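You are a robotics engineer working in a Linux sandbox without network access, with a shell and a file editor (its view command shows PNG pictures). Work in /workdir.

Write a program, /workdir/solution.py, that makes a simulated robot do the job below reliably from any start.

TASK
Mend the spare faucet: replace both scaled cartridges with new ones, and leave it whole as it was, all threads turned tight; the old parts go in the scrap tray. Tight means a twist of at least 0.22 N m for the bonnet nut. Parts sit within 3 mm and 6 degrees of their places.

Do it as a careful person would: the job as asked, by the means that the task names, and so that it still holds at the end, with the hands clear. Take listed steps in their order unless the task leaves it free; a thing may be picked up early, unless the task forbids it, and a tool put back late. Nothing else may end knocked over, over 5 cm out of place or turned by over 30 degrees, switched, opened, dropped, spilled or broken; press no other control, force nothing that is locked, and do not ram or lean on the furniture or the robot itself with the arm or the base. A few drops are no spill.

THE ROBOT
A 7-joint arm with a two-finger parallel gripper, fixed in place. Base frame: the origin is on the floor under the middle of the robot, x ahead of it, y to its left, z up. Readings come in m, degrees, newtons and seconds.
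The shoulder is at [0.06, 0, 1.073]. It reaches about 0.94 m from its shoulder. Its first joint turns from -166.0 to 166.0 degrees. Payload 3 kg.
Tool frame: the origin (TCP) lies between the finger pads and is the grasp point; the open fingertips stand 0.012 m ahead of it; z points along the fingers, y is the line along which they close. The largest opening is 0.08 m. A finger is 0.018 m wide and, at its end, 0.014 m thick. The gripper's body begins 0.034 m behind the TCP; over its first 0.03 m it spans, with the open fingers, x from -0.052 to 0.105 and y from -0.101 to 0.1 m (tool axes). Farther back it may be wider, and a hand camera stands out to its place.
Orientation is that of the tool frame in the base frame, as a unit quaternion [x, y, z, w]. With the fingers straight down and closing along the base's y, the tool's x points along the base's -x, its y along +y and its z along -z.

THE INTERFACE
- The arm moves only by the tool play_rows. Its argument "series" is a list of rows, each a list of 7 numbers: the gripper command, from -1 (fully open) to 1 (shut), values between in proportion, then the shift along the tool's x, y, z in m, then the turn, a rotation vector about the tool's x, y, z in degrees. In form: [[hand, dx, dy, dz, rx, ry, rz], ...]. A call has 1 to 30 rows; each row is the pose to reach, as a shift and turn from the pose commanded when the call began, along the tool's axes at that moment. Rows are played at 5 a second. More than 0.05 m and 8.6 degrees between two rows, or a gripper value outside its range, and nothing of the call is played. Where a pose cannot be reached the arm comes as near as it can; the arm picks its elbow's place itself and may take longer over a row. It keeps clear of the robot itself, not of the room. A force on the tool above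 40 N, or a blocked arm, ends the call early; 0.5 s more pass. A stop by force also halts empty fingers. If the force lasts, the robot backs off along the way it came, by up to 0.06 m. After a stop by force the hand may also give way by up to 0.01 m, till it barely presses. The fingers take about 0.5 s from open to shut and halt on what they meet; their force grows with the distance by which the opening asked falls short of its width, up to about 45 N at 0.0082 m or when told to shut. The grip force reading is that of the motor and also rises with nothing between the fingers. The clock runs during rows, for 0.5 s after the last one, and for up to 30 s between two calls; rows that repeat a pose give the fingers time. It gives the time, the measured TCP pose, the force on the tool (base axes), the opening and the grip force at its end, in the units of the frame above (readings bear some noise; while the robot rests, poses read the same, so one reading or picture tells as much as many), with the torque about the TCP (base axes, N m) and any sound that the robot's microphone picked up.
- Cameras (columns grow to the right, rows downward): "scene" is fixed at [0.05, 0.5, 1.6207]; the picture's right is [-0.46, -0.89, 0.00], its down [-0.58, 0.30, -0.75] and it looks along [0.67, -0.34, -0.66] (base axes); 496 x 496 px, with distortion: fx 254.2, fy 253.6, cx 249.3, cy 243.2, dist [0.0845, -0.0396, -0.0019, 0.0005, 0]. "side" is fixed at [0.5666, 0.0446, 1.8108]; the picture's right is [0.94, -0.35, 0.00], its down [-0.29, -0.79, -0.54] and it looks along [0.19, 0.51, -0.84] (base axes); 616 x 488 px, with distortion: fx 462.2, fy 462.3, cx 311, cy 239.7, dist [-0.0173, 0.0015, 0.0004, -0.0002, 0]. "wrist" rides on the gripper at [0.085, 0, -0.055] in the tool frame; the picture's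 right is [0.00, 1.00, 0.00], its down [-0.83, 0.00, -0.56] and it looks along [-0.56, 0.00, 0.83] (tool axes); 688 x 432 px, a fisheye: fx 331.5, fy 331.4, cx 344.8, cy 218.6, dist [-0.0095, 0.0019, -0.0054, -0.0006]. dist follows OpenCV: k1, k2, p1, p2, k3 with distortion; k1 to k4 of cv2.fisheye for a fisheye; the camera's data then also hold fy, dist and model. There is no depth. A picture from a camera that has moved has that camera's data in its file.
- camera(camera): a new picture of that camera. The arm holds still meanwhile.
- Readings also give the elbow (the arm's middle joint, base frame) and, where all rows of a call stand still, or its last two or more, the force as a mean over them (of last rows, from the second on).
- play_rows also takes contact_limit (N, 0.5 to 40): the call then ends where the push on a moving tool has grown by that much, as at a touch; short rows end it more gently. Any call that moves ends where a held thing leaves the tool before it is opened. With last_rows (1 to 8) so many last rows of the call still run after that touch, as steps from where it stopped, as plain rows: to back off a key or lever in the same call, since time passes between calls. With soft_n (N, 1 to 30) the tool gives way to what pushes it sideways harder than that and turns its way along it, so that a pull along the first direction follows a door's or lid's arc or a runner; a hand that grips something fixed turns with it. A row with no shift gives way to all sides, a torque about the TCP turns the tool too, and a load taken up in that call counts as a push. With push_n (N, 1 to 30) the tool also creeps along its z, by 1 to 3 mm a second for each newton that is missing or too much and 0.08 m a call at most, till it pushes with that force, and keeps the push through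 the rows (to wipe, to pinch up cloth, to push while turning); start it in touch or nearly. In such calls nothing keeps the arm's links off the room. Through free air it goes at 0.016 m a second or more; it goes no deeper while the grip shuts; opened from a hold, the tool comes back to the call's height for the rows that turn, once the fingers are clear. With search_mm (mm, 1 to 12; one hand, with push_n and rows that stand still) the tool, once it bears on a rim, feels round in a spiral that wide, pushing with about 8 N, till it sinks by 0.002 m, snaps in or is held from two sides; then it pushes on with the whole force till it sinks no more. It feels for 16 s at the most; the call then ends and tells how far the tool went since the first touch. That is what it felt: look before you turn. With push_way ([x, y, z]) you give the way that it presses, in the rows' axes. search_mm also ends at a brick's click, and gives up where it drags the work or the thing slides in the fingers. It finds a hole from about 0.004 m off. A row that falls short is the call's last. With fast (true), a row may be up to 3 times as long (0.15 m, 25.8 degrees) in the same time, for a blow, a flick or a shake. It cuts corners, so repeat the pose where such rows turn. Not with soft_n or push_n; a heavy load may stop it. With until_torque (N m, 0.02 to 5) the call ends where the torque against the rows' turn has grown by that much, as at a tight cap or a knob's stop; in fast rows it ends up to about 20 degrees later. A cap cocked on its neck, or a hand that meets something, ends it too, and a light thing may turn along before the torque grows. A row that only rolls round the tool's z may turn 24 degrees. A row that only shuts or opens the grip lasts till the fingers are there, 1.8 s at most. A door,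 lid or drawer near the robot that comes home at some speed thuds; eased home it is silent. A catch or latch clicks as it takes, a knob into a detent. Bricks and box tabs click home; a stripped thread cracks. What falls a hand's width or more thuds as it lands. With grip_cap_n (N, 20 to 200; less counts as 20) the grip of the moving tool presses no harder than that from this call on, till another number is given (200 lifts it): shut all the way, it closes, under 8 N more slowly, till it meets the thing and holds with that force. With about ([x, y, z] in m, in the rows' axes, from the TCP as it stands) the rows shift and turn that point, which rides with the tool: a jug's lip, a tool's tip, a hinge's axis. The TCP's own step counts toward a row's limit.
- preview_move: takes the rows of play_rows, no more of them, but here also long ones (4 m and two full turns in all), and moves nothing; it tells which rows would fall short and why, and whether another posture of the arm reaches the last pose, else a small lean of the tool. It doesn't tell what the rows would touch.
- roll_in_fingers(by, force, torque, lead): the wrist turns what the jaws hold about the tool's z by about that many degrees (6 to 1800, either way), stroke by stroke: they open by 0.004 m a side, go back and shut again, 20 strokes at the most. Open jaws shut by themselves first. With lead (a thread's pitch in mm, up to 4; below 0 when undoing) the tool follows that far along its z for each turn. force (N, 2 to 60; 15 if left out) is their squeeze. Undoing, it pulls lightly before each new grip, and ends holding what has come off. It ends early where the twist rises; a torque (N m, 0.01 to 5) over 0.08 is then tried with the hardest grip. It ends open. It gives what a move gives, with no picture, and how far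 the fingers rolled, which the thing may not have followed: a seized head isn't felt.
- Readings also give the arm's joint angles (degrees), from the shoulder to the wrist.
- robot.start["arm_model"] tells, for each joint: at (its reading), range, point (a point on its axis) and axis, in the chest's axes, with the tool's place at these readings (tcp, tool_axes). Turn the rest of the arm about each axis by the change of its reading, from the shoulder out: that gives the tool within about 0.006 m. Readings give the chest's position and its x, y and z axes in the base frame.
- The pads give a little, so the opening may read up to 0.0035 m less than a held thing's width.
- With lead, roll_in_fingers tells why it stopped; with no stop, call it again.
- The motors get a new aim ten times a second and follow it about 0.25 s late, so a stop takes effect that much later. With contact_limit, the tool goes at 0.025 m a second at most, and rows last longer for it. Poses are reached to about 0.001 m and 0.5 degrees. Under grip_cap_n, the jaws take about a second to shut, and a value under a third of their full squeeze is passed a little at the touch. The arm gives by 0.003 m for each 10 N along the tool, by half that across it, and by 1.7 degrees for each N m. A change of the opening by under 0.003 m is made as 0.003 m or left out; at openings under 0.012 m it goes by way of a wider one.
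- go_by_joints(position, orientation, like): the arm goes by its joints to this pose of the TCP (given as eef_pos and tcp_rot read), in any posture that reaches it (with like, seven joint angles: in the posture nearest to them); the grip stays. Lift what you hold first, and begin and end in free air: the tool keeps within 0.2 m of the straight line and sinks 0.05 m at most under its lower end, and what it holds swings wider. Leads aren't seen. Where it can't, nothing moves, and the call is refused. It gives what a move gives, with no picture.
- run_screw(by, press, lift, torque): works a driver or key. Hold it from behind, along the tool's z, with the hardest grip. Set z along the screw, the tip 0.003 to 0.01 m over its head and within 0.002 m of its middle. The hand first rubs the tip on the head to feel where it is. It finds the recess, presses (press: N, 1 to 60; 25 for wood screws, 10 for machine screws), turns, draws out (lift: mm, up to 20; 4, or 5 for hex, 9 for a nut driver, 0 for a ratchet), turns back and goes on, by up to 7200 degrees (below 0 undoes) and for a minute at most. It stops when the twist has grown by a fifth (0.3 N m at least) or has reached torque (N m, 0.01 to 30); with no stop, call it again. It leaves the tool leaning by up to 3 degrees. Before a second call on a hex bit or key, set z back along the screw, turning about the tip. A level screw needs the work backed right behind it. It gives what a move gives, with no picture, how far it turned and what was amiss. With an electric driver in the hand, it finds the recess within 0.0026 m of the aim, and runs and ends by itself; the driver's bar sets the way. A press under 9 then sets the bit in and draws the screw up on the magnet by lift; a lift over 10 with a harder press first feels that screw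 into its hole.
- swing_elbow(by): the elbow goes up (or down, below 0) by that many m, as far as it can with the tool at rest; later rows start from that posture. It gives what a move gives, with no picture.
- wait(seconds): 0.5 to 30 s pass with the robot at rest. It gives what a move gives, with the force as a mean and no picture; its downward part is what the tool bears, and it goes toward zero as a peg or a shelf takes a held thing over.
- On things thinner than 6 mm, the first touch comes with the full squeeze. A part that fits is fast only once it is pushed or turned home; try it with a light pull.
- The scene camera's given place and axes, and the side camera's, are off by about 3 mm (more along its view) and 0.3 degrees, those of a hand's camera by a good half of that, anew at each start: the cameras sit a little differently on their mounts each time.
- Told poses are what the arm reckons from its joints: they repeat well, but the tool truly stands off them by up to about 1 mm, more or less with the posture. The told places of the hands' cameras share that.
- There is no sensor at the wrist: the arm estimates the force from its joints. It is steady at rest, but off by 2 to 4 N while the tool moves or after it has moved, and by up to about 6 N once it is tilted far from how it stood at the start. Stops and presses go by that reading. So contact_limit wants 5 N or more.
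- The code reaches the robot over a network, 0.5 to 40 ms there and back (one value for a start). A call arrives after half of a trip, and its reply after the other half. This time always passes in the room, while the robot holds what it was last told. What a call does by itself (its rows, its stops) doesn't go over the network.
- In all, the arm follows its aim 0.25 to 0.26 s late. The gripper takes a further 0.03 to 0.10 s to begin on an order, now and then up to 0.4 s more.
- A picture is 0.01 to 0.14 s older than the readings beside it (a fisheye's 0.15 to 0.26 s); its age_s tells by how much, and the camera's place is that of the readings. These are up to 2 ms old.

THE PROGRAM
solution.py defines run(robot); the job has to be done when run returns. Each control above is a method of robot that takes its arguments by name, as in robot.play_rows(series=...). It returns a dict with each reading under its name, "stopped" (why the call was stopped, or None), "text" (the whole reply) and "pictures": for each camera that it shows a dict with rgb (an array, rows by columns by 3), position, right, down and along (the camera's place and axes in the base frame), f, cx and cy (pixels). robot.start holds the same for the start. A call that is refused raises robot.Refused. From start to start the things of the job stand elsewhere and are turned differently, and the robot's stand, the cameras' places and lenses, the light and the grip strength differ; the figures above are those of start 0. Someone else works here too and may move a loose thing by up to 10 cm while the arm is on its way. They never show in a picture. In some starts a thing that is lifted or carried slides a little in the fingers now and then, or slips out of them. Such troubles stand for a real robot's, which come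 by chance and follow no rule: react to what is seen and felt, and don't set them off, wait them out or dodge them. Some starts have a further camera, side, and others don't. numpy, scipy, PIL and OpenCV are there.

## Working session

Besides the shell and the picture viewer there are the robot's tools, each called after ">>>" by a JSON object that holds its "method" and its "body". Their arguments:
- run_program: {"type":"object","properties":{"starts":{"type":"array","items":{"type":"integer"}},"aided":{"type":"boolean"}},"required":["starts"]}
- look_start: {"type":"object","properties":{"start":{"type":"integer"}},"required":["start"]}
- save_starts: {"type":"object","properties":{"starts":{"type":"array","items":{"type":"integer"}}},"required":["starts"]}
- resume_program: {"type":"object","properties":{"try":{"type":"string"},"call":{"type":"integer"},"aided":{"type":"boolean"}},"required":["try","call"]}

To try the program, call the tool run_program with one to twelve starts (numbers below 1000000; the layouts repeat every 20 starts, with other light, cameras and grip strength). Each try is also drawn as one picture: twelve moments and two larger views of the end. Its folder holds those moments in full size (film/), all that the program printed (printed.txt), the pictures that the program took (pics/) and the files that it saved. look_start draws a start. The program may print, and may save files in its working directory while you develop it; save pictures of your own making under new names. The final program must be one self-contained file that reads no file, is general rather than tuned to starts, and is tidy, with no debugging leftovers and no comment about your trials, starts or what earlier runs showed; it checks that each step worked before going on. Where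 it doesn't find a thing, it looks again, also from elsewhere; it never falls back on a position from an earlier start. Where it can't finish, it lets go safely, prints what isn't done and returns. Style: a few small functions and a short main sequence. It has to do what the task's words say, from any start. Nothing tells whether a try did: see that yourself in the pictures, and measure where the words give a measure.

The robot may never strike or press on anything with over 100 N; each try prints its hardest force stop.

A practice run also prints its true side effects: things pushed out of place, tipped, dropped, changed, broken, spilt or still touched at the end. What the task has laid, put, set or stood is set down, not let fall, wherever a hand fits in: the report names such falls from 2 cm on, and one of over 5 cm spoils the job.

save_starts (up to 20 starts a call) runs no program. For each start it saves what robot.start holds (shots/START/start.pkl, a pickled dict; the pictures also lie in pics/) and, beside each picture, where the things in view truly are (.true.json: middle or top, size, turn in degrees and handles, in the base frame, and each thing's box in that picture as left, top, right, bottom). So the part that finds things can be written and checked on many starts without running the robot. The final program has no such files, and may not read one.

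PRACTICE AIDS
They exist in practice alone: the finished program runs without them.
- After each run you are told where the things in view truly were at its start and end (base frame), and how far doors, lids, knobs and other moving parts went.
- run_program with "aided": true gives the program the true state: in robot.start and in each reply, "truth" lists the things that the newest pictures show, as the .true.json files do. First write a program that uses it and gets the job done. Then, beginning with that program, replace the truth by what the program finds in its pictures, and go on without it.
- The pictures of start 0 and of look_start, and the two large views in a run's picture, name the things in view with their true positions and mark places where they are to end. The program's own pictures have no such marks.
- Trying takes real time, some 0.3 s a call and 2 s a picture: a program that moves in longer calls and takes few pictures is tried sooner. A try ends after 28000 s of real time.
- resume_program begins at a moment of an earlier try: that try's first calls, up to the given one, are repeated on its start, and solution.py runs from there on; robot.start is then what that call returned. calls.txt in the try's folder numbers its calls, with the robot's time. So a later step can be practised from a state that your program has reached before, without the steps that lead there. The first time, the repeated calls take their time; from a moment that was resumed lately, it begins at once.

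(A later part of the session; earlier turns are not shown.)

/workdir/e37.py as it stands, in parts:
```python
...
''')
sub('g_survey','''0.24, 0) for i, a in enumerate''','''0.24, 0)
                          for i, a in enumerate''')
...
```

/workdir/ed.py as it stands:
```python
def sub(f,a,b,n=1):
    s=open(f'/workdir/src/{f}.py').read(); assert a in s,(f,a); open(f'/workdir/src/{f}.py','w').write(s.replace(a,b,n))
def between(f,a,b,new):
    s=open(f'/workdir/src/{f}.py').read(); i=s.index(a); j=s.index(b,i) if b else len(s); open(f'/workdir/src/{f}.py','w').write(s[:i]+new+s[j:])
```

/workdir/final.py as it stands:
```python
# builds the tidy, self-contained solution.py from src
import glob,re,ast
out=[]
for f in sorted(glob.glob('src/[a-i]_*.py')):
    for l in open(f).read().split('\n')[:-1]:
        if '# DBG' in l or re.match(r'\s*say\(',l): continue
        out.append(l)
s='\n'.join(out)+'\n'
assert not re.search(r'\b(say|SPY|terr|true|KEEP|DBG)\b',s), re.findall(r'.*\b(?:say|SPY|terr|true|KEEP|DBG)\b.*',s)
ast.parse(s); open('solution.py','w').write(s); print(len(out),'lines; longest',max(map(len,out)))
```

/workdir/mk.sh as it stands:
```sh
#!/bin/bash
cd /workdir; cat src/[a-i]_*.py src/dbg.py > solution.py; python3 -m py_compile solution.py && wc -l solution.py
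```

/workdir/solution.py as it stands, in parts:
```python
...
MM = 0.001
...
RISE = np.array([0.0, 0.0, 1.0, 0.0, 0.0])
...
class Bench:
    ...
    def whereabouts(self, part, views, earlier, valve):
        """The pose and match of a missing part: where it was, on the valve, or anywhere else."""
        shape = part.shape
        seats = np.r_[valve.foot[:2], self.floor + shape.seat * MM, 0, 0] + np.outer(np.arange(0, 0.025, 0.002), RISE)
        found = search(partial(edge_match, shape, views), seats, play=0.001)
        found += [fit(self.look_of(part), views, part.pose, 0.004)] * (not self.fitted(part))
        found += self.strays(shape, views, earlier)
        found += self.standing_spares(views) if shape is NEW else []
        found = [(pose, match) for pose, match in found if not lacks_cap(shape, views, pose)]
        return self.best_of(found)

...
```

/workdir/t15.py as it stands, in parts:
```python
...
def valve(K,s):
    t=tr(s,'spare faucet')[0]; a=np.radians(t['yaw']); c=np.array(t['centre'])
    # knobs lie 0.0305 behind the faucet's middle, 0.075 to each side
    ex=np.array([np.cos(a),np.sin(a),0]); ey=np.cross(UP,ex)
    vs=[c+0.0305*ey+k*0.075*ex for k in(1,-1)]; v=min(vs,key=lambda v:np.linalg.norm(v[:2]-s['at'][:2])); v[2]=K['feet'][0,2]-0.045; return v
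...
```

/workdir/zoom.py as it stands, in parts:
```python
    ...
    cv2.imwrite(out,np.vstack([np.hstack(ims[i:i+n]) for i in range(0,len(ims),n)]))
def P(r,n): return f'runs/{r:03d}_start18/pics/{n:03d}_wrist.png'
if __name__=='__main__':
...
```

```bash
cd /workdir && awk 'length>120' solution.py; python3 - <<'EOF'
import sys; sys.path.insert(0,'.')
from ed import *
sub('f_bench','''        seats = np.r_[valve.foot[:2], self.floor + shape.seat * MM, 0, 0] + np.outer(np.arange(0, 0.025, 0.002), RISE)
''','''        seats = np.r_[valve.foot[:2], self.floor + shape.seat * MM, 0, 0] + np.outer(np.arange(0, 0.025, 0.002), RISE)
''')
EOF
```

```text
LOW_VANTAGES = np.array([(0.02, -0.02, 0.1, 0), (-0.1, -0.02, 0.1, 90), (-0.03, -0.02, 0.1, 180), (-0.03, -0.03, 0.1, 135)])
```

```bash
cd /workdir && python3 - <<'EOF'
import sys; sys.path.insert(0,'.')
from ed import *
sub('g_survey','(-0.1, -0.02, 0.1, 90), (-0.03','(-0.1, -0.02, 0.1, 90),\n                         (-0.03')
EOF
python3 final.py && cp -r src src_058
```

```text
1619 lines; longest 120
```

>>> {"method": "run_program", "body": {"starts": [526,529,530,531,534,536,537,538,548,555]}}

```text
start 526: the program ran to its end; ended at 793 s after 429 calls; force stops 0; side effects: none; picture: runs/058_start526/film.png
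truly, at the start (base frame, m): spare faucet middle [0.535, 0.47, 0.919], turned -80.0 degrees; brass cartridge middle [0.667, 0.36, 0.894], turned 94.0 degrees; trim sleeve middle [0.551, 0.549, 0.928], turned -80.0 degrees; brass cartridge middle [0.607, 0.659, 0.9], turned -95.0 degrees; trim sleeve middle [0.576, 0.401, 0.928], turned -80.0 degrees; hot knob middle [0.551, 0.549, 0.968], turned -80.0 degrees; cold knob middle [0.576, 0.401, 0.968], turned -80.0 degrees; scrap tray top [0.555, 0.244, 0.864], turned -93.0 degrees; scrap tray middle [0.555, 0.244, 0.872], turned -93.0 degrees
truly, at the end (base frame, m): spare faucet middle [0.534, 0.47, 0.919], turned -80.0 degrees; brass cartridge middle [0.575, 0.401, 0.94], turned 92.0 degrees; trim sleeve middle [0.55, 0.548, 0.928], turned -77.0 degrees; brass cartridge middle [0.55, 0.549, 0.94], turned -53.0 degrees; trim sleeve middle [0.576, 0.402, 0.928], turned -80.0 degrees; hot knob middle [0.551, 0.549, 0.968], turned -80.0 degrees; cold knob middle [0.575, 0.401, 0.968], turned -78.0 degrees; scaled cartridge middle [0.563, 0.243, 0.898], turned -82.0 degrees; scaled cartridge middle [0.518, 0.228, 0.898], turned -83.0 degrees; scrap tray top [0.555, 0.244, 0.864], turned -93.0 degrees; scrap tray middle [0.555, 0.244, 0.872], turned -93.0 degrees; glass blending bowl middle [0.762, 0.372, 0.885], turned -90.0 degrees; vitamin tablet middle [0.726, 0.574, 0.867], turned -90.0 degrees; salt crock middle [0.768, 0.235, 0.898], turned -90.0 degrees; tablet press middle [0.8, 0.48, 0.886], turned -90.0 degrees; calcium tablet middle [0.754, 0.574, 0.867], turned -90.0 degrees
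truly, parts that move: tablet press lever turns from 0 (shut) to 95 (open) degrees: 95 at the start, 95 to 95 on the way, 95 at the end; saturday morning lid turns from 0 (shut) to 110 (open) degrees: -0 at the start, -0 to -0 on the way, -0 at the end; friday morning lid turns from 0 (shut) to 110 (open) degrees: -0 at the start, -0 to -0 on the way, -0 at the end; top right bench drawer slides from 0 (shut) to 359 (open) mm: 0 at the start, 0 to 0 on the way, 0 at the end; thursday morning lid turns from 0 (shut) to 110 (open) degrees: -0 at the start, -0 to -0 on the way, -0 at the end; wednesday morning lid turns from 0 (shut) to 110 (open) degrees: -0 at the start, -0 to -0 on the way, -0 at the end
Both cartridges are replaced.

start 529: the program ran to its end; ended at 803 s after 436 calls; force stops 0; side effects: none; picture: runs/058_start529/film.png
truly, at the start (base frame, m): spare faucet middle [0.518, 0.367, 0.919], turned -86.0 degrees; brass cartridge middle [0.546, 0.557, 0.9], turned -66.0 degrees; trim sleeve middle [0.543, 0.443, 0.928], turned -86.0 degrees; brass cartridge middle [0.441, 0.585, 0.894], turned 159.0 degrees; trim sleeve middle [0.553, 0.294, 0.928], turned -86.0 degrees; hot knob middle [0.543, 0.443, 0.968], turned -86.0 degrees; cold knob middle [0.553, 0.294, 0.968], turned -86.0 degrees; scrap tray top [0.51, 0.157, 0.864], turned -82.0 degrees; scrap tray middle [0.51, 0.157, 0.872], turned -82.0 degrees
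truly, at the end (base frame, m): spare faucet middle [0.518, 0.367, 0.919], turned -86.0 degrees; brass cartridge middle [0.543, 0.444, 0.94], turned -67.0 degrees; trim sleeve middle [0.544, 0.443, 0.928], turned -87.0 degrees; brass cartridge middle [0.553, 0.294, 0.94], turned 157.0 degrees; trim sleeve middle [0.553, 0.295, 0.928], turned -86.0 degrees; hot knob middle [0.543, 0.443, 0.968], turned -87.0 degrees; cold knob middle [0.552, 0.294, 0.968], turned -86.0 degrees; scaled cartridge middle [0.517, 0.152, 0.898], turned -84.0 degrees; scaled cartridge middle [0.473, 0.167, 0.898], turned -89.0 degrees; scrap tray top [0.51, 0.157, 0.864], turned -82.0 degrees; glass blending bowl middle [0.712, 0.272, 0.885], turned -90.0 degrees; scrap tray middle [0.51, 0.157, 0.872], turned -82.0 degrees; salt crock middle [0.718, 0.135, 0.898], turned -90.0 degrees; vitamin tablet middle [0.676, 0.474, 0.867], turned -90.0 degrees; tablet press middle [0.75, 0.38, 0.886], turned -90.0 degrees; tablet press lever middle [0.843, 0.38, 1.017], turned to 95.0 degrees (shut 0.0, open 95.0)
truly, parts that move: tablet press lever turns from 0 (shut) to 95 (open) degrees: 95 at the start, 95 to 95 on the way, 95 at the end; saturday morning lid turns from 0 (shut) to 110 (open) degrees: -0 at the start, -0 to -0 on the way, -0 at the end; friday morning lid turns from 0 (shut) to 110 (open) degrees: -0 at the start, -0 to -0 on the way, -0 at the end; thursday morning lid turns from 0 (shut) to 110 (open) degrees: -0 at the start, -0 to -0 on the way, -0 at the end; top right bench drawer slides from 0 (shut) to 359 (open) mm: 0 at the start, 0 to 0 on the way, 0 at the end; monday morning lid turns from 0 (shut) to 110 (open) degrees: -0 at the start, -0 to -0 on the way, -0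 at the end; mirror dimmer turns from 0 (shut) to 120 (open) degrees: 0 at the start, 0 to 0 on the way, 0 at the end
Both cartridges are replaced.

start 530: the program ran to its end; ended at 856 s after 452 calls; force stops 0; side effects: none; picture: runs/058_start530/film.png
truly, at the start (base frame, m): spare faucet middle [0.563, 0.466, 0.919], turned -93.0 degrees; brass cartridge middle [0.705, 0.362, 0.894], turned -147.0 degrees; trim sleeve middle [0.597, 0.539, 0.928], turned -93.0 degrees; brass cartridge middle [0.683, 0.527, 0.894], turned -95.0 degrees; trim sleeve middle [0.589, 0.389, 0.928], turned -93.0 degrees; hot knob middle [0.597, 0.539, 0.968], turned -93.0 degrees; cold knob middle [0.589, 0.389, 0.968], turned -93.0 degrees; scrap tray top [0.651, 0.236, 0.864], turned -97.0 degrees; scrap tray middle [0.651, 0.236, 0.872], turned -97.0 degrees
truly, at the end (base frame, m): spare faucet middle [0.563, 0.466, 0.919], turned -93.0 degrees; brass cartridge middle [0.588, 0.389, 0.94], turned -146.0 degrees; trim sleeve middle [0.596, 0.539, 0.928], turned -92.0 degrees; brass cartridge middle [0.597, 0.539, 0.94], turned -99.0 degrees; trim sleeve middle [0.589, 0.39, 0.928], turned -92.0 degrees; hot knob middle [0.597, 0.539, 0.968], turned -92.0 degrees; cold knob middle [0.588, 0.389, 0.968], turned -93.0 degrees; scaled cartridge middle [0.661, 0.235, 0.898], turned -90.0 degrees; scaled cartridge middle [0.624, 0.221, 0.898], turned -109.0 degrees; scrap tray top [0.651, 0.236, 0.864], turned -97.0 degrees; scrap tray middle [0.651, 0.236, 0.872], turned -97.0 degrees; glass blending bowl middle [0.812, 0.372, 0.885], turned -90.0 degrees; salt crock middle [0.818, 0.235, 0.898], turned -90.0 degrees; vitamin tablet middle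 [0.776, 0.574, 0.867], turned -90.0 degrees; cartridge holder middle [0.655, 0.645, 0.871], turned -90.0 degrees; tablet press middle [0.85, 0.48, 0.886], turned -90.0 degrees
truly, parts that move: top right bench drawer slides from 0 (shut) to 359 (open) mm: 0 at the start, 0 to 0 on the way, 0 at the end; saturday morning lid turns from 0 (shut) to 110 (open) degrees: -0 at the start, -0 to -0 on the way, -0 at the end; friday morning lid turns from 0 (shut) to 110 (open) degrees: -0 at the start, -0 to -0 on the way, -0 at the end; tablet press lever turns from 0 (shut) to 95 (open) degrees: 95 at the start, 95 to 95 on the way, 95 at the end; thursday morning lid turns from 0 (shut) to 110 (open) degrees: -0 at the start, -0 to -0 on the way, -0 at the end
Both cartridges are replaced.

start 531: the program ran to its end; ended at 917 s after 501 calls; force stops 0; side effects: none; picture: runs/058_start531/film.png
truly, at the start (base frame, m): spare faucet middle [0.593, 0.445, 0.919], turned -94.0 degrees; brass cartridge middle [0.53, 0.649, 0.894], turned -114.0 degrees; trim sleeve middle [0.628, 0.518, 0.928], turned -94.0 degrees; brass cartridge middle [0.693, 0.66, 0.9], turned -111.0 degrees; trim sleeve middle [0.618, 0.368, 0.928], turned -94.0 degrees; hot knob middle [0.628, 0.518, 0.968], turned -94.0 degrees; cold knob middle [0.618, 0.368, 0.968], turned -94.0 degrees; scrap tray top [0.574, 0.223, 0.864], turned -89.0 degrees; scrap tray middle [0.574, 0.223, 0.872], turned -89.0 degrees
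truly, at the end (base frame, m): spare faucet middle [0.593, 0.445, 0.919], turned -94.0 degrees; brass cartridge middle [0.617, 0.368, 0.94], turned -116.0 degrees; trim sleeve middle [0.627, 0.518, 0.928], turned -94.0 degrees; brass cartridge middle [0.627, 0.517, 0.94], turned -112.0 degrees; trim sleeve middle [0.618, 0.368, 0.928], turned -93.0 degrees; hot knob middle [0.627, 0.518, 0.968], turned -94.0 degrees; cold knob middle [0.618, 0.368, 0.968], turned -93.0 degrees; scaled cartridge middle [0.578, 0.22, 0.898], turned -93.0 degrees; scaled cartridge middle [0.622, 0.236, 0.898], turned -115.0 degrees; scrap tray top [0.574, 0.223, 0.864], turned -89.0 degrees; scrap tray middle [0.574, 0.223, 0.872], turned -89.0 degrees; glass blending bowl middle [0.812, 0.372, 0.885], turned -90.0 degrees; salt crock middle [0.818, 0.235, 0.898], turned -90.0 degrees; vitamin tablet middle [0.776, 0.574, 0.867], turned -90.0 degrees; tablet press middle [0.85, 0.48, 0.886], turned -90.0 degrees; calcium tablet middle [0.804, 0.574, 0.867], turned -90.0 degrees
truly, parts that move: tablet press lever turns from 0 (shut) to 95 (open) degrees: 95 at the start, 95 to 95 on the way, 95 at the end; top right bench drawer slides from 0 (shut) to 359 (open) mm: 0 at the start, 0 to 0 on the way, 0 at the end; saturday morning lid turns from 0 (shut) to 110 (open) degrees: -0 at the start, -0 to -0 on the way, -0 at the end; friday morning lid turns from 0 (shut) to 110 (open) degrees: -0 at the start, -0 to -0 on the way, -0 at the end; thursday morning lid turns from 0 (shut) to 110 (open) degrees: -0 at the start, -0 to -0 on the way, -0 at the end
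Trouble with the bonnet nut: the bonnet nut is not where it should be.
Both cartridges are replaced.

start 534: the program ran to its end; ended at 878 s after 469 calls; force stops 0; side effects: none; picture: runs/058_start534/film.png
truly, at the start (base frame, m): spare faucet middle [0.565, 0.457, 0.919], turned -73.0 degrees; brass cartridge middle [0.494, 0.672, 0.894], turned -77.0 degrees; trim sleeve middle [0.572, 0.537, 0.928], turned -73.0 degrees; brass cartridge middle [0.679, 0.653, 0.894], turned -16.0 degrees; trim sleeve middle [0.616, 0.394, 0.928], turned -73.0 degrees; hot knob middle [0.572, 0.537, 0.968], turned -73.0 degrees; cold knob middle [0.616, 0.394, 0.968], turned -73.0 degrees; scrap tray top [0.565, 0.233, 0.864], turned -94.0 degrees
truly, at the end (base frame, m): spare faucet middle [0.565, 0.457, 0.919], turned -73.0 degrees; brass cartridge middle [0.615, 0.394, 0.94], turned -79.0 degrees; trim sleeve middle [0.572, 0.538, 0.928], turned -72.0 degrees; brass cartridge middle [0.572, 0.537, 0.94], turned -8.0 degrees; trim sleeve middle [0.616, 0.395, 0.928], turned -73.0 degrees; hot knob middle [0.572, 0.537, 0.968], turned -73.0 degrees; cold knob middle [0.615, 0.394, 0.968], turned -72.0 degrees; scaled cartridge middle [0.57, 0.228, 0.898], turned -71.0 degrees; scaled cartridge middle [0.526, 0.251, 0.898], turned -79.0 degrees; scrap tray top [0.565, 0.233, 0.864], turned -94.0 degrees; glass blending bowl middle [0.762, 0.372, 0.885], turned -90.0 degrees; scrap tray middle [0.565, 0.233, 0.872], turned -94.0 degrees; salt crock middle [0.768, 0.235, 0.898], turned -90.0 degrees; tablet press middle [0.8, 0.48, 0.886], turned -90.0 degrees; vitamin tablet middle [0.726, 0.574, 0.867], turned -90.0 degrees; tablet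 press lever middle [0.893, 0.48, 1.017], turned to 95.0 degrees (shut 0.0, open 95.0)
truly, parts that move: tablet press lever turns from 0 (shut) to 95 (open) degrees: 95 at the start, 95 to 95 on the way, 95 at the end; makeup mirror head turns from 0 (shut) to 35 (open) degrees: -0 at the start, -0 to -0 on the way, -0 at the end; saturday morning lid turns from 0 (shut) to 110 (open) degrees: -0 at the start, -0 to -0 on the way, -0 at the end; friday morning lid turns from 0 (shut) to 110 (open) degrees: -0 at the start, -0 to -0 on the way, -0 at the end; top right bench drawer slides from 0 (shut) to 359 (open) mm: 0 at the start, 0 to 0 on the way, 0 at the end; thursday morning lid turns from 0 (shut) to 110 (open) degrees: -0 at the start, -0 to -0 on the way, -0 at the end; wednesday morning lid turns from 0 (shut) to 110 (open) degrees: -0 at the start, -0 to -0 on the way, -0 at the end
Both cartridges are replaced.

start 536: the program ran to its end; ended at 793 s after 435 calls; force stops 0; side effects: none; picture: runs/058_start536/film.png
truly, at the start (base frame, m): spare faucet middle [0.568, 0.462, 0.919], turned -102.0 degrees; brass cartridge middle [0.596, 0.647, 0.9], turned -78.0 degrees; trim sleeve middle [0.613, 0.529, 0.928], turned -102.0 degrees; brass cartridge middle [0.468, 0.678, 0.894], turned -6.0 degrees; trim sleeve middle [0.582, 0.382, 0.928], turned -102.0 degrees; hot knob middle [0.613, 0.529, 0.968], turned -102.0 degrees; cold knob middle [0.582, 0.382, 0.968], turned -102.0 degrees; scrap tray top [0.566, 0.238, 0.864], turned -90.0 degrees; scrap tray middle [0.566, 0.238, 0.872], turned -90.0 degrees; salt crock middle [0.768, 0.235, 0.898], turned -90.0 degrees
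truly, at the end (base frame, m): spare faucet middle [0.568, 0.462, 0.919], turned -102.0 degrees; brass cartridge middle [0.612, 0.53, 0.94], turned -47.0 degrees; trim sleeve middle [0.613, 0.53, 0.928], turned -102.0 degrees; brass cartridge middle [0.582, 0.382, 0.94], turned -5.0 degrees; trim sleeve middle [0.582, 0.383, 0.928], turned -102.0 degrees; hot knob middle [0.612, 0.529, 0.968], turned -102.0 degrees; cold knob middle [0.582, 0.382, 0.968], turned -97.0 degrees; scaled cartridge middle [0.57, 0.235, 0.898], turned -101.0 degrees; scaled cartridge middle [0.607, 0.249, 0.898], turned -103.0 degrees; scrap tray top [0.566, 0.238, 0.864], turned -90.0 degrees; scrap tray middle [0.566, 0.238, 0.872], turned -90.0 degrees; glass blending bowl middle [0.762, 0.372, 0.885], turned -90.0 degrees; salt crock middle [0.768, 0.235, 0.898], turned -90.0 degrees; vitamin tablet middle [0.726, 0.574, 0.867], turned -90.0 degrees; tablet press middle [0.8, 0.48, 0.886], turned -90.0 degrees; calcium tablet middle [0.754, 0.574, 0.867], turned -90.0 degrees
truly, parts that move: tablet press lever turns from 0 (shut) to 95 (open) degrees: 95 at the start, 95 to 95 on the way, 95 at the end; saturday morning lid turns from 0 (shut) to 110 (open) degrees: -0 at the start, -0 to -0 on the way, -0 at the end; friday morning lid turns from 0 (shut) to 110 (open) degrees: -0 at the start, -0 to -0 on the way, -0 at the end; top right bench drawer slides from 0 (shut) to 359 (open) mm: 0 at the start, 0 to 0 on the way, 0 at the end; thursday morning lid turns from 0 (shut) to 110 (open) degrees: -0 at the start, -0 to -0 on the way, -0 at the end; wednesday morning lid turns from 0 (shut) to 110 (open) degrees: -0 at the start, -0 to -0 on the way, -0 at the end
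Both cartridges are replaced.

start 537: the program ran to its end; ended at 810 s after 431 calls; force stops 0; side effects: none; picture: runs/058_start537/film.png
truly, at the start (base frame, m): spare faucet middle [0.523, 0.46, 0.919], turned -92.0 degrees; brass cartridge middle [0.526, 0.644, 0.9], turned -105.0 degrees; trim sleeve middle [0.555, 0.534, 0.928], turned -92.0 degrees; brass cartridge middle [0.654, 0.339, 0.894], turned 147.0 degrees; trim sleeve middle [0.551, 0.384, 0.928], turned -92.0 degrees; hot knob middle [0.555, 0.534, 0.968], turned -92.0 degrees; cold knob middle [0.551, 0.384, 0.968], turned -92.0 degrees; scrap tray top [0.608, 0.229, 0.864], turned -86.0 degrees; scrap tray middle [0.608, 0.229, 0.872], turned -86.0 degrees; glass blending bowl middle [0.762, 0.372, 0.885], turned -90.0 degrees; salt crock middle [0.768, 0.235, 0.898], turned -90.0 degrees
truly, at the end (base frame, m): spare faucet middle [0.524, 0.46, 0.919], turned -92.0 degrees; brass cartridge middle [0.556, 0.534, 0.94], turned -47.0 degrees; trim sleeve middle [0.556, 0.535, 0.928], turned -89.0 degrees; brass cartridge middle [0.551, 0.384, 0.94], turned 148.0 degrees; trim sleeve middle [0.552, 0.385, 0.928], turned -92.0 degrees; hot knob middle [0.556, 0.534, 0.968], turned -87.0 degrees; cold knob middle [0.551, 0.384, 0.968], turned -90.0 degrees; scaled cartridge middle [0.615, 0.228, 0.898], turned -92.0 degrees; scaled cartridge middle [0.571, 0.205, 0.898], turned -101.0 degrees; scrap tray top [0.608, 0.229, 0.864], turned -86.0 degrees; scrap tray middle [0.608, 0.229, 0.872], turned -86.0 degrees; glass blending bowl middle [0.762, 0.372, 0.885], turned -90.0 degrees; salt crock middle [0.768, 0.235, 0.898], turned -90.0 degrees; cartridge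 holder middle [0.553, 0.637, 0.871], turned -105.0 degrees; vitamin tablet middle [0.726, 0.574, 0.867], turned -90.0 degrees; tablet press middle [0.8, 0.48, 0.886], turned -90.0 degrees
truly, parts that move: saturday morning lid turns from 0 (shut) to 110 (open) degrees: -0 at the start, -0 to -0 on the way, -0 at the end; top right bench drawer slides from 0 (shut) to 359 (open) mm: 0 at the start, 0 to 0 on the way, 0 at the end; tablet press lever turns from 0 (shut) to 95 (open) degrees: 95 at the start, 95 to 95 on the way, 95 at the end; friday morning lid turns from 0 (shut) to 110 (open) degrees: -0 at the start, -0 to -0 on the way, -0 at the end; thursday morning lid turns from 0 (shut) to 110 (open) degrees: -0 at the start, -0 to -0 on the way, -0 at the end
Both cartridges are replaced.

start 538: the program ran to its end; ended at 891 s after 509 calls; force stops 0; side effects: none; picture: runs/058_start538/film.png
truly, at the start (base frame, m): spare faucet middle [0.475, 0.342, 0.919], turned -91.0 degrees; brass cartridge middle [0.44, 0.527, 0.894], turned 126.0 degrees; trim sleeve middle [0.506, 0.417, 0.928], turned -91.0 degrees; brass cartridge middle [0.623, 0.443, 0.894], turned -165.0 degrees; trim sleeve middle [0.503, 0.267, 0.928], turned -91.0 degrees; hot knob middle [0.506, 0.417, 0.968], turned -91.0 degrees; cold knob middle [0.503, 0.267, 0.968], turned -91.0 degrees; scrap tray top [0.47, 0.13, 0.864], turned -80.0 degrees; scrap tray middle [0.47, 0.13, 0.872], turned -80.0 degrees; glass blending bowl middle [0.712, 0.272, 0.885], turned -90.0 degrees; cartridge holder middle [0.555, 0.545, 0.871], turned -90.0 degrees; salt crock middle [0.718, 0.135, 0.898], turned -90.0 degrees
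truly, at the end (base frame, m): spare faucet middle [0.475, 0.342, 0.919], turned -91.0 degrees; brass cartridge middle [0.503, 0.267, 0.94], turned 124.0 degrees; trim sleeve middle [0.507, 0.417, 0.928], turned -92.0 degrees; brass cartridge middle [0.506, 0.416, 0.94], turned -165.0 degrees; trim sleeve middle [0.504, 0.268, 0.928], turned -91.0 degrees; hot knob middle [0.506, 0.417, 0.968], turned -92.0 degrees; cold knob middle [0.503, 0.267, 0.968], turned -91.0 degrees; scaled cartridge middle [0.48, 0.13, 0.898], turned -89.0 degrees; scaled cartridge middle [0.442, 0.1, 0.898], turned -93.0 degrees; scrap tray top [0.47, 0.13, 0.864], turned -80.0 degrees; scrap tray middle [0.47, 0.13, 0.872], turned -80.0 degrees; glass blending bowl middle [0.712, 0.272, 0.885], turned -90.0 degrees; salt crock middle [0.718, 0.135, 0.898], turned -90.0 degrees; vitamin tablet middle [0.676, 0.474, 0.867], turned -90.0 degrees; tablet press middle [0.75, 0.38, 0.886], turned -90.0 degrees; cartridge holder middle [0.555, 0.545, 0.871], turned -90.0 degrees
truly, parts that move: saturday morning lid turns from 0 (shut) to 110 (open) degrees: -0 at the start, -0 to -0 on the way, -0 at the end; friday morning lid turns from 0 (shut) to 110 (open) degrees: -0 at the start, -0 to -0 on the way, -0 at the end; top right bench drawer slides from 0 (shut) to 359 (open) mm: 0 at the start, 0 to 0 on the way, 0 at the end; tablet press lever turns from 0 (shut) to 95 (open) degrees: 95 at the start, 95 to 95 on the way, 95 at the end; thursday morning lid turns from 0 (shut) to 110 (open) degrees: -0 at the start, -0 to -0 on the way, -0 at the end
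Trouble with the bonnet nut: the bonnet nut is not where it should be.
Both cartridges are replaced.

start 548: the program ran to its end; ended at 805 s after 431 calls; force stops 0; side effects: none; picture: runs/058_start548/film.png
truly, at the start (base frame, m): spare faucet middle [0.498, 0.506, 0.919], turned -107.0 degrees; brass cartridge middle [0.469, 0.694, 0.894], turned 10.0 degrees; trim sleeve middle [0.549, 0.569, 0.928], turned -107.0 degrees; brass cartridge middle [0.421, 0.735, 0.894], turned -73.0 degrees; trim sleeve middle [0.504, 0.426, 0.928], turned -107.0 degrees; hot knob middle [0.549, 0.569, 0.968], turned -107.0 degrees; cold knob middle [0.504, 0.426, 0.968], turned -107.0 degrees; scrap tray top [0.529, 0.274, 0.864], turned -93.0 degrees; scrap tray middle [0.529, 0.274, 0.872], turned -93.0 degrees
truly, at the end (base frame, m): spare faucet middle [0.499, 0.506, 0.919], turned -107.0 degrees; brass cartridge middle [0.549, 0.569, 0.94], turned 9.0 degrees; trim sleeve middle [0.55, 0.568, 0.928], turned -105.0 degrees; brass cartridge middle [0.505, 0.426, 0.94], turned -74.0 degrees; trim sleeve middle [0.506, 0.425, 0.928], turned -107.0 degrees; hot knob middle [0.549, 0.569, 0.968], turned -107.0 degrees; cold knob middle [0.505, 0.425, 0.968], turned -107.0 degrees; scaled cartridge middle [0.532, 0.273, 0.898], turned -107.0 degrees; scaled cartridge middle [0.494, 0.25, 0.898], turned -113.0 degrees; scrap tray top [0.529, 0.274, 0.864], turned -93.0 degrees; scrap tray middle [0.529, 0.274, 0.872], turned -93.0 degrees; glass blending bowl middle [0.712, 0.422, 0.885], turned -90.0 degrees; salt crock middle [0.718, 0.285, 0.898], turned -90.0 degrees; vitamin tablet middle [0.676, 0.624, 0.867], turned -90.0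 degrees; tablet press middle [0.75, 0.53, 0.886], turned -90.0 degrees; cartridge holder middle [0.555, 0.695, 0.871], turned -90.0 degrees
truly, parts that move: tablet press lever turns from 0 (shut) to 95 (open) degrees: 95 at the start, 95 to 95 on the way, 95 at the end; saturday morning lid turns from 0 (shut) to 110 (open) degrees: -0 at the start, -0 to -0 on the way, -0 at the end; friday morning lid turns from 0 (shut) to 110 (open) degrees: -0 at the start, -0 to -0 on the way, -0 at the end; top right bench drawer slides from 0 (shut) to 359 (open) mm: 0 at the start, 0 to 0 on the way, 0 at the end; thursday morning lid turns from 0 (shut) to 110 (open) degrees: -0 at the start, -0 to -0 on the way, -0 at the end; wednesday morning lid turns from 0 (shut) to 110 (open) degrees: -0 at the start, -0 to -0 on the way, -0 at the end
Both cartridges are replaced.

start 555: the program ran to its end; ended at 514 s after 297 calls; force stops 0; side effects: none; picture: runs/058_start555/film.png
truly, at the start (base frame, m): spare faucet middle [0.561, 0.344, 0.919], turned -90.0 degrees; brass cartridge middle [0.517, 0.544, 0.894], turned 35.0 degrees; trim sleeve middle [0.592, 0.419, 0.928], turned -90.0 degrees; brass cartridge middle [0.466, 0.582, 0.894], turned -33.0 degrees; trim sleeve middle [0.591, 0.269, 0.928], turned -90.0 degrees; hot knob middle [0.592, 0.419, 0.968], turned -90.0 degrees; cold knob middle [0.591, 0.269, 0.968], turned -90.0 degrees; scrap tray top [0.517, 0.126, 0.864], turned -84.0 degrees; scrap tray middle [0.517, 0.126, 0.872], turned -84.0 degrees
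truly, at the end (base frame, m): spare faucet middle [0.561, 0.345, 0.919], turned -90.0 degrees; brass cartridge middle [0.646, 0.097, 0.869], turned -67.0 degrees; trim sleeve middle [0.473, 0.483, 0.882], turned -91.0 degrees; brass cartridge middle [0.466, 0.582, 0.894], turned -33.0 degrees; trim sleeve middle [0.591, 0.27, 0.928], turned -90.0 degrees; bonnet nut middle [0.465, 0.241, 0.873], turned -85.0 degrees; hot knob middle [0.474, 0.482, 0.921], turned -90.0 degrees; cold knob middle [0.591, 0.27, 0.968], turned -90.0 degrees; scaled cartridge middle [0.525, 0.122, 0.898], turned -133.0 degrees; scrap tray top [0.517, 0.126, 0.864], turned -84.0 degrees; scrap tray middle [0.517, 0.126, 0.872], turned -84.0 degrees; salt crock middle [0.768, 0.135, 0.898], turned -90.0 degrees; glass blending bowl middle [0.762, 0.272, 0.885], turned -90.0 degrees; salt scoop middle [0.875, 0.223, 0.87], turned -90.0 degrees; top right bench drawer middle [0.616, 0.346, 0.714], slid to 0.0 (shut 0.0, open 0.359); tablet press middle [0.8, 0.38, 0.886], turned -90.0 degrees
truly, parts that move: tablet press lever turns from 0 (shut) to 95 (open) degrees: 95 at the start, 95 to 95 on the way, 95 at the end; saturday morning lid turns from 0 (shut) to 110 (open) degrees: -0 at the start, -0 to -0 on the way, -0 at the end; friday morning lid turns from 0 (shut) to 110 (open) degrees: -0 at the start, -0 to -0 on the way, -0 at the end; top right bench drawer slides from 0 (shut) to 359 (open) mm: 0 at the start, 0 to 0 on the way, 0 at the end; thursday morning lid turns from 0 (shut) to 110 (open) degrees: -0 at the start, -0 to -0 on the way, -0 at the end; mirror dimmer turns from 0 (shut) to 120 (open) degrees: 0 at the start, 0 to 0 on the way, 0 at the end
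Trouble with the new cartridge: the new cartridge does not go on.
Trouble with the new cartridge: the hand was held up on its way.
Trouble with the new cartridge: the new cartridge is not where it should be.
Trouble with the new cartridge: the new cartridge is not where it should be.
Trouble with the new cartridge: the new cartridge is not where it should be.
Trouble with the new cartridge: there is no free place for the new cartridge.
Not mended: the cold and the hot side, because the new cartridge could not be dealt with.
```

View /workdir/runs/058_start555/film.png

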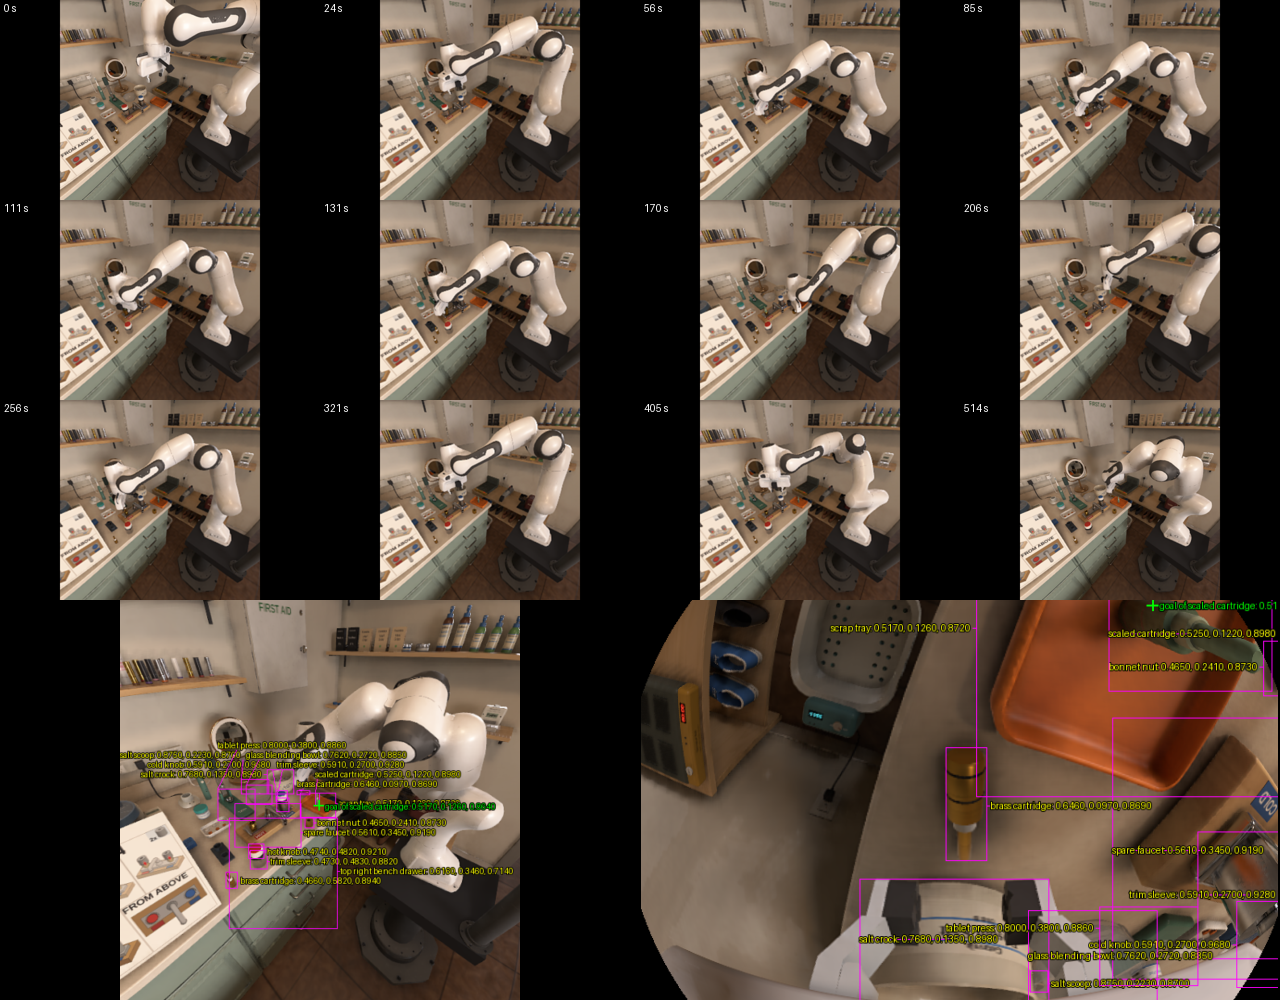

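```bash
cd /workdir && ls runs/058_start555/pics | grep png | tr '\n' ' ' | sed 's/_wrist.png//g'; echo; sed -n '150,160p' runs/058_start555/calls.txt | cut -c1-200
```

```text
000_scene.png 000_side.png 000 003 006 008 010 012 015 017 019 023 025 028 030 040 047 050 056 060 109 113 119 122 137 141 143 150 155 161 163 170 177 184 195 202 208 213 216 218 220 222 224 226 228 230 232 235 237 241 247 249 251 253 256 258 260 262 264 266 268 270 274 279 281 283 285 287 289 291 294 296 298 300 302 306 313 318 323 326 333 
150 255.8 s play_rows
151 257.6 s play_rows
152 259.4 s play_rows
153 260.3 s play_rows
154 261.2 s play_rows
155 261.3 s camera
156 262.5 s play_rows
157 264.2 s play_rows
158 265.1 s play_rows
159 266.0 s play_rows
160 271.2 s play_rows
```

```bash
cd /workdir && cat > pv.py <<'EOF'
import sys,cv2,numpy as np
# pv.py run n n n ... : middle crops of wrist pictures
d=sys.argv[1]; ims=[]
for n in sys.argv[2:]:
    im=cv2.imread(f'runs/{d}/pics/{int(n):03d}_wrist.png')[100:400,194:494].copy()
    im=(255*(im/255.)**0.75).astype(np.uint8)
    ims.append(cv2.putText(im,n,(3,14),0,.5,(0,255,255),1))
while len(ims)%4: ims.append(0*ims[0])
cv2.imwrite('v/a.png',np.vstack([np.hstack(ims[i:i+4]) for i in range(0,len(ims),4)]))
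EOF
python3 pv.py 058_start555 155 163 170 177 184 195 202 208 213 216 241 247; ./mk.sh
```

```text
1692 solution.py
```

View /workdir/v/a.png

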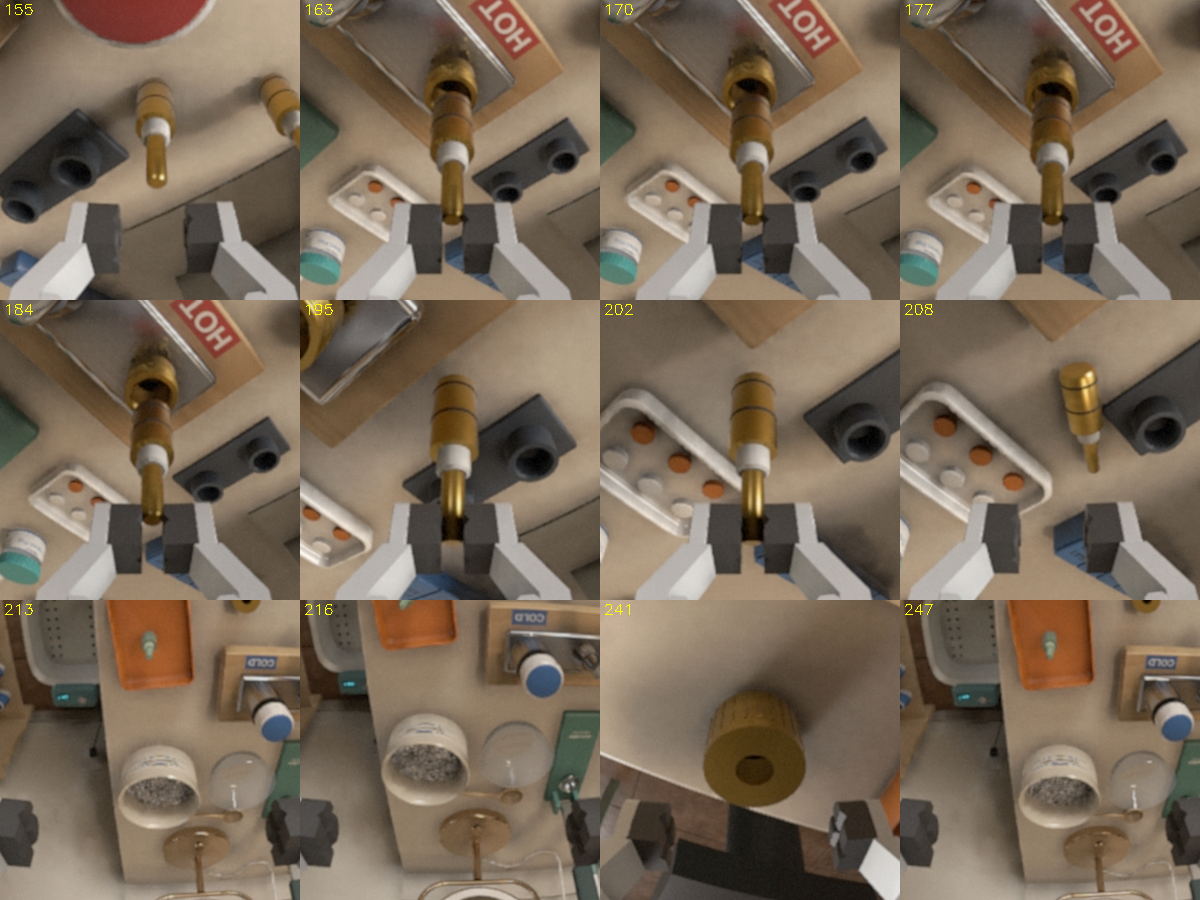

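>>> {"method": "run_program", "body": {"starts": [555,531,538]}}

```text
start 555: the program ran to its end; ended at 884 s after 497 calls; force stops 0; side effects: none; picture: runs/059_start555/film.png
truly, at the start (base frame, m): spare faucet middle [0.561, 0.344, 0.919], turned -90.0 degrees; brass cartridge middle [0.517, 0.544, 0.894], turned 35.0 degrees; trim sleeve middle [0.592, 0.419, 0.928], turned -90.0 degrees; brass cartridge middle [0.466, 0.582, 0.894], turned -33.0 degrees; trim sleeve middle [0.591, 0.269, 0.928], turned -90.0 degrees; hot knob middle [0.592, 0.419, 0.968], turned -90.0 degrees; cold knob middle [0.591, 0.269, 0.968], turned -90.0 degrees; scrap tray top [0.517, 0.126, 0.864], turned -84.0 degrees; scrap tray middle [0.517, 0.126, 0.872], turned -84.0 degrees
truly, at the end (base frame, m): spare faucet middle [0.561, 0.345, 0.919], turned -91.0 degrees; brass cartridge middle [0.592, 0.42, 0.94], turned 36.0 degrees; trim sleeve middle [0.592, 0.42, 0.928], turned -92.0 degrees; brass cartridge middle [0.59, 0.27, 0.94], turned -31.0 degrees; trim sleeve middle [0.59, 0.27, 0.928], turned -90.0 degrees; hot knob middle [0.592, 0.419, 0.968], turned -91.0 degrees; cold knob middle [0.59, 0.269, 0.968], turned -90.0 degrees; scaled cartridge middle [0.525, 0.122, 0.898], turned -111.0 degrees; scaled cartridge middle [0.562, 0.145, 0.898], turned -106.0 degrees; scrap tray top [0.517, 0.126, 0.864], turned -84.0 degrees; glass blending bowl middle [0.762, 0.272, 0.885], turned -90.0 degrees; scrap tray middle [0.517, 0.126, 0.872], turned -84.0 degrees; salt crock middle [0.768, 0.135, 0.898], turned -90.0 degrees; tablet press middle [0.8, 0.38, 0.886], turned -90.0 degrees; vitamin tablet middle [0.726, 0.474, 0.867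], turned -90.0 degrees; tablet press lever middle [0.893, 0.38, 1.017], turned to 95.0 degrees (shut 0.0, open 95.0)
truly, parts that move: tablet press lever turns from 0 (shut) to 95 (open) degrees: 95 at the start, 95 to 95 on the way, 95 at the end; saturday morning lid turns from 0 (shut) to 110 (open) degrees: -0 at the start, -0 to -0 on the way, -0 at the end; friday morning lid turns from 0 (shut) to 110 (open) degrees: -0 at the start, -0 to -0 on the way, -0 at the end; top right bench drawer slides from 0 (shut) to 359 (open) mm: 0 at the start, 0 to 0 on the way, 0 at the end; thursday morning lid turns from 0 (shut) to 110 (open) degrees: -0 at the start, -0 to -0 on the way, -0 at the end; wednesday morning lid turns from 0 (shut) to 110 (open) degrees: -0 at the start, -0 to -0 on the way, -0 at the end; mirror dimmer turns from 0 (shut) to 120 (open) degrees: 0 at the start, 0 to 0 on the way, 0 at the end
Both cartridges are replaced.
cpu 51

start 531: the program ran to its end; ended at 572 s after 307 calls; force stops 0; side effects: none; picture: runs/059_start531/film.png
truly, at the start (base frame, m): spare faucet middle [0.593, 0.445, 0.919], turned -94.0 degrees; brass cartridge middle [0.53, 0.649, 0.894], turned -114.0 degrees; trim sleeve middle [0.628, 0.518, 0.928], turned -94.0 degrees; brass cartridge middle [0.693, 0.66, 0.9], turned -111.0 degrees; trim sleeve middle [0.618, 0.368, 0.928], turned -94.0 degrees; hot knob middle [0.628, 0.518, 0.968], turned -94.0 degrees; cold knob middle [0.618, 0.368, 0.968], turned -94.0 degrees; scrap tray top [0.574, 0.223, 0.864], turned -89.0 degrees; scrap tray middle [0.574, 0.223, 0.872], turned -89.0 degrees
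truly, at the end (base frame, m): spare faucet middle [0.593, 0.445, 0.919], turned -94.0 degrees; brass cartridge middle [0.53, 0.649, 0.894], turned -114.0 degrees; trim sleeve middle [0.511, 0.355, 0.882], turned -93.0 degrees; brass cartridge middle [0.628, 0.518, 0.94], turned -110.0 degrees; trim sleeve middle [0.618, 0.368, 0.928], turned -94.0 degrees; bonnet nut middle [0.539, 0.474, 0.873], turned -12.0 degrees; hot knob middle [0.511, 0.355, 0.921], turned -93.0 degrees; cold knob middle [0.618, 0.368, 0.968], turned -94.0 degrees; scaled cartridge middle [0.578, 0.22, 0.898], turned -93.0 degrees; scrap tray top [0.574, 0.223, 0.864], turned -89.0 degrees; scrap tray middle [0.574, 0.223, 0.872], turned -89.0 degrees; glass blending bowl middle [0.812, 0.372, 0.885], turned -90.0 degrees; vitamin tablet middle [0.776, 0.574, 0.867], turned -90.0 degrees; vitamin tablet middle [0.776, 0.602, 0.867], turned -90.0 degrees; tablet press lever middle [0.943, 0.48, 1.017], turned to 95.0 degrees (shut 0.0, open 95.0); calcium tablet middle [0.804, 0.574, 0.867], turned -90.0 degrees
truly, parts that move: tablet press lever turns from 0 (shut) to 95 (open) degrees: 95 at the start, 95 to 95 on the way, 95 at the end; top right bench drawer slides from 0 (shut) to 359 (open) mm: 0 at the start, 0 to 0 on the way, 0 at the end; saturday morning lid turns from 0 (shut) to 110 (open) degrees: -0 at the start, -0 to -0 on the way, -0 at the end; friday morning lid turns from 0 (shut) to 110 (open) degrees: -0 at the start, -0 to -0 on the way, -0 at the end; thursday morning lid turns from 0 (shut) to 110 (open) degrees: -0 at the start, -0 to -0 on the way, -0 at the end
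Trouble with the bonnet nut: the bonnet nut is not where it should be.
Trouble with the bonnet nut: the hand has no room at the bonnet nut.
Trouble with the bonnet nut: the hand has no room at the bonnet nut.
Trouble with the bonnet nut: the hand has no room at the bonnet nut.
Trouble with the bonnet nut: the hand has no room at the bonnet nut.
Trouble with the bonnet nut: the hand has no room at the bonnet nut.
Not mended: the cold and the hot side, because the bonnet nut could not be dealt with.
cpu 187

start 538: the program ran to its end; ended at 825 s after 439 calls; force stops 0; side effects: none; picture: runs/059_start538/film.png
truly, at the start (base frame, m): spare faucet middle [0.475, 0.342, 0.919], turned -91.0 degrees; brass cartridge middle [0.44, 0.527, 0.894], turned 126.0 degrees; trim sleeve middle [0.506, 0.417, 0.928], turned -91.0 degrees; brass cartridge middle [0.623, 0.443, 0.894], turned -165.0 degrees; trim sleeve middle [0.503, 0.267, 0.928], turned -91.0 degrees; hot knob middle [0.506, 0.417, 0.968], turned -91.0 degrees; cold knob middle [0.503, 0.267, 0.968], turned -91.0 degrees; scrap tray top [0.47, 0.13, 0.864], turned -80.0 degrees; scrap tray middle [0.47, 0.13, 0.872], turned -80.0 degrees; glass blending bowl middle [0.712, 0.272, 0.885], turned -90.0 degrees; cartridge holder middle [0.555, 0.545, 0.871], turned -90.0 degrees; salt crock middle [0.718, 0.135, 0.898], turned -90.0 degrees
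truly, at the end (base frame, m): spare faucet middle [0.475, 0.342, 0.919], turned -91.0 degrees; brass cartridge middle [0.504, 0.267, 0.94], turned 125.0 degrees; trim sleeve middle [0.507, 0.417, 0.928], turned -91.0 degrees; brass cartridge middle [0.506, 0.417, 0.94], turned -165.0 degrees; trim sleeve middle [0.503, 0.268, 0.928], turned -91.0 degrees; hot knob middle [0.507, 0.417, 0.968], turned -91.0 degrees; cold knob middle [0.504, 0.267, 0.968], turned -91.0 degrees; scaled cartridge middle [0.48, 0.13, 0.898], turned -90.0 degrees; scaled cartridge middle [0.443, 0.1, 0.898], turned -95.0 degrees; scrap tray top [0.47, 0.13, 0.864], turned -80.0 degrees; scrap tray middle [0.47, 0.13, 0.872], turned -80.0 degrees; glass blending bowl middle [0.712, 0.272, 0.885], turned -90.0 degrees; salt crock middle [0.718, 0.135, 0.898], turned -90.0 degrees; vitamin tablet middle [0.676, 0.474, 0.867], turned -90.0 degrees; tablet press middle [0.75, 0.38, 0.886], turned -90.0 degrees; cartridge holder middle [0.555, 0.545, 0.871], turned -90.0 degrees
truly, parts that move: saturday morning lid turns from 0 (shut) to 110 (open) degrees: -0 at the start, -0 to -0 on the way, -0 at the end; friday morning lid turns from 0 (shut) to 110 (open) degrees: -0 at the start, -0 to -0 on the way, -0 at the end; top right bench drawer slides from 0 (shut) to 359 (open) mm: 0 at the start, 0 to 0 on the way, 0 at the end; thursday morning lid turns from 0 (shut) to 110 (open) degrees: -0 at the start, -0 to -0 on the way, -0 at the end
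Both cartridges are replaced.
cpu 50
```

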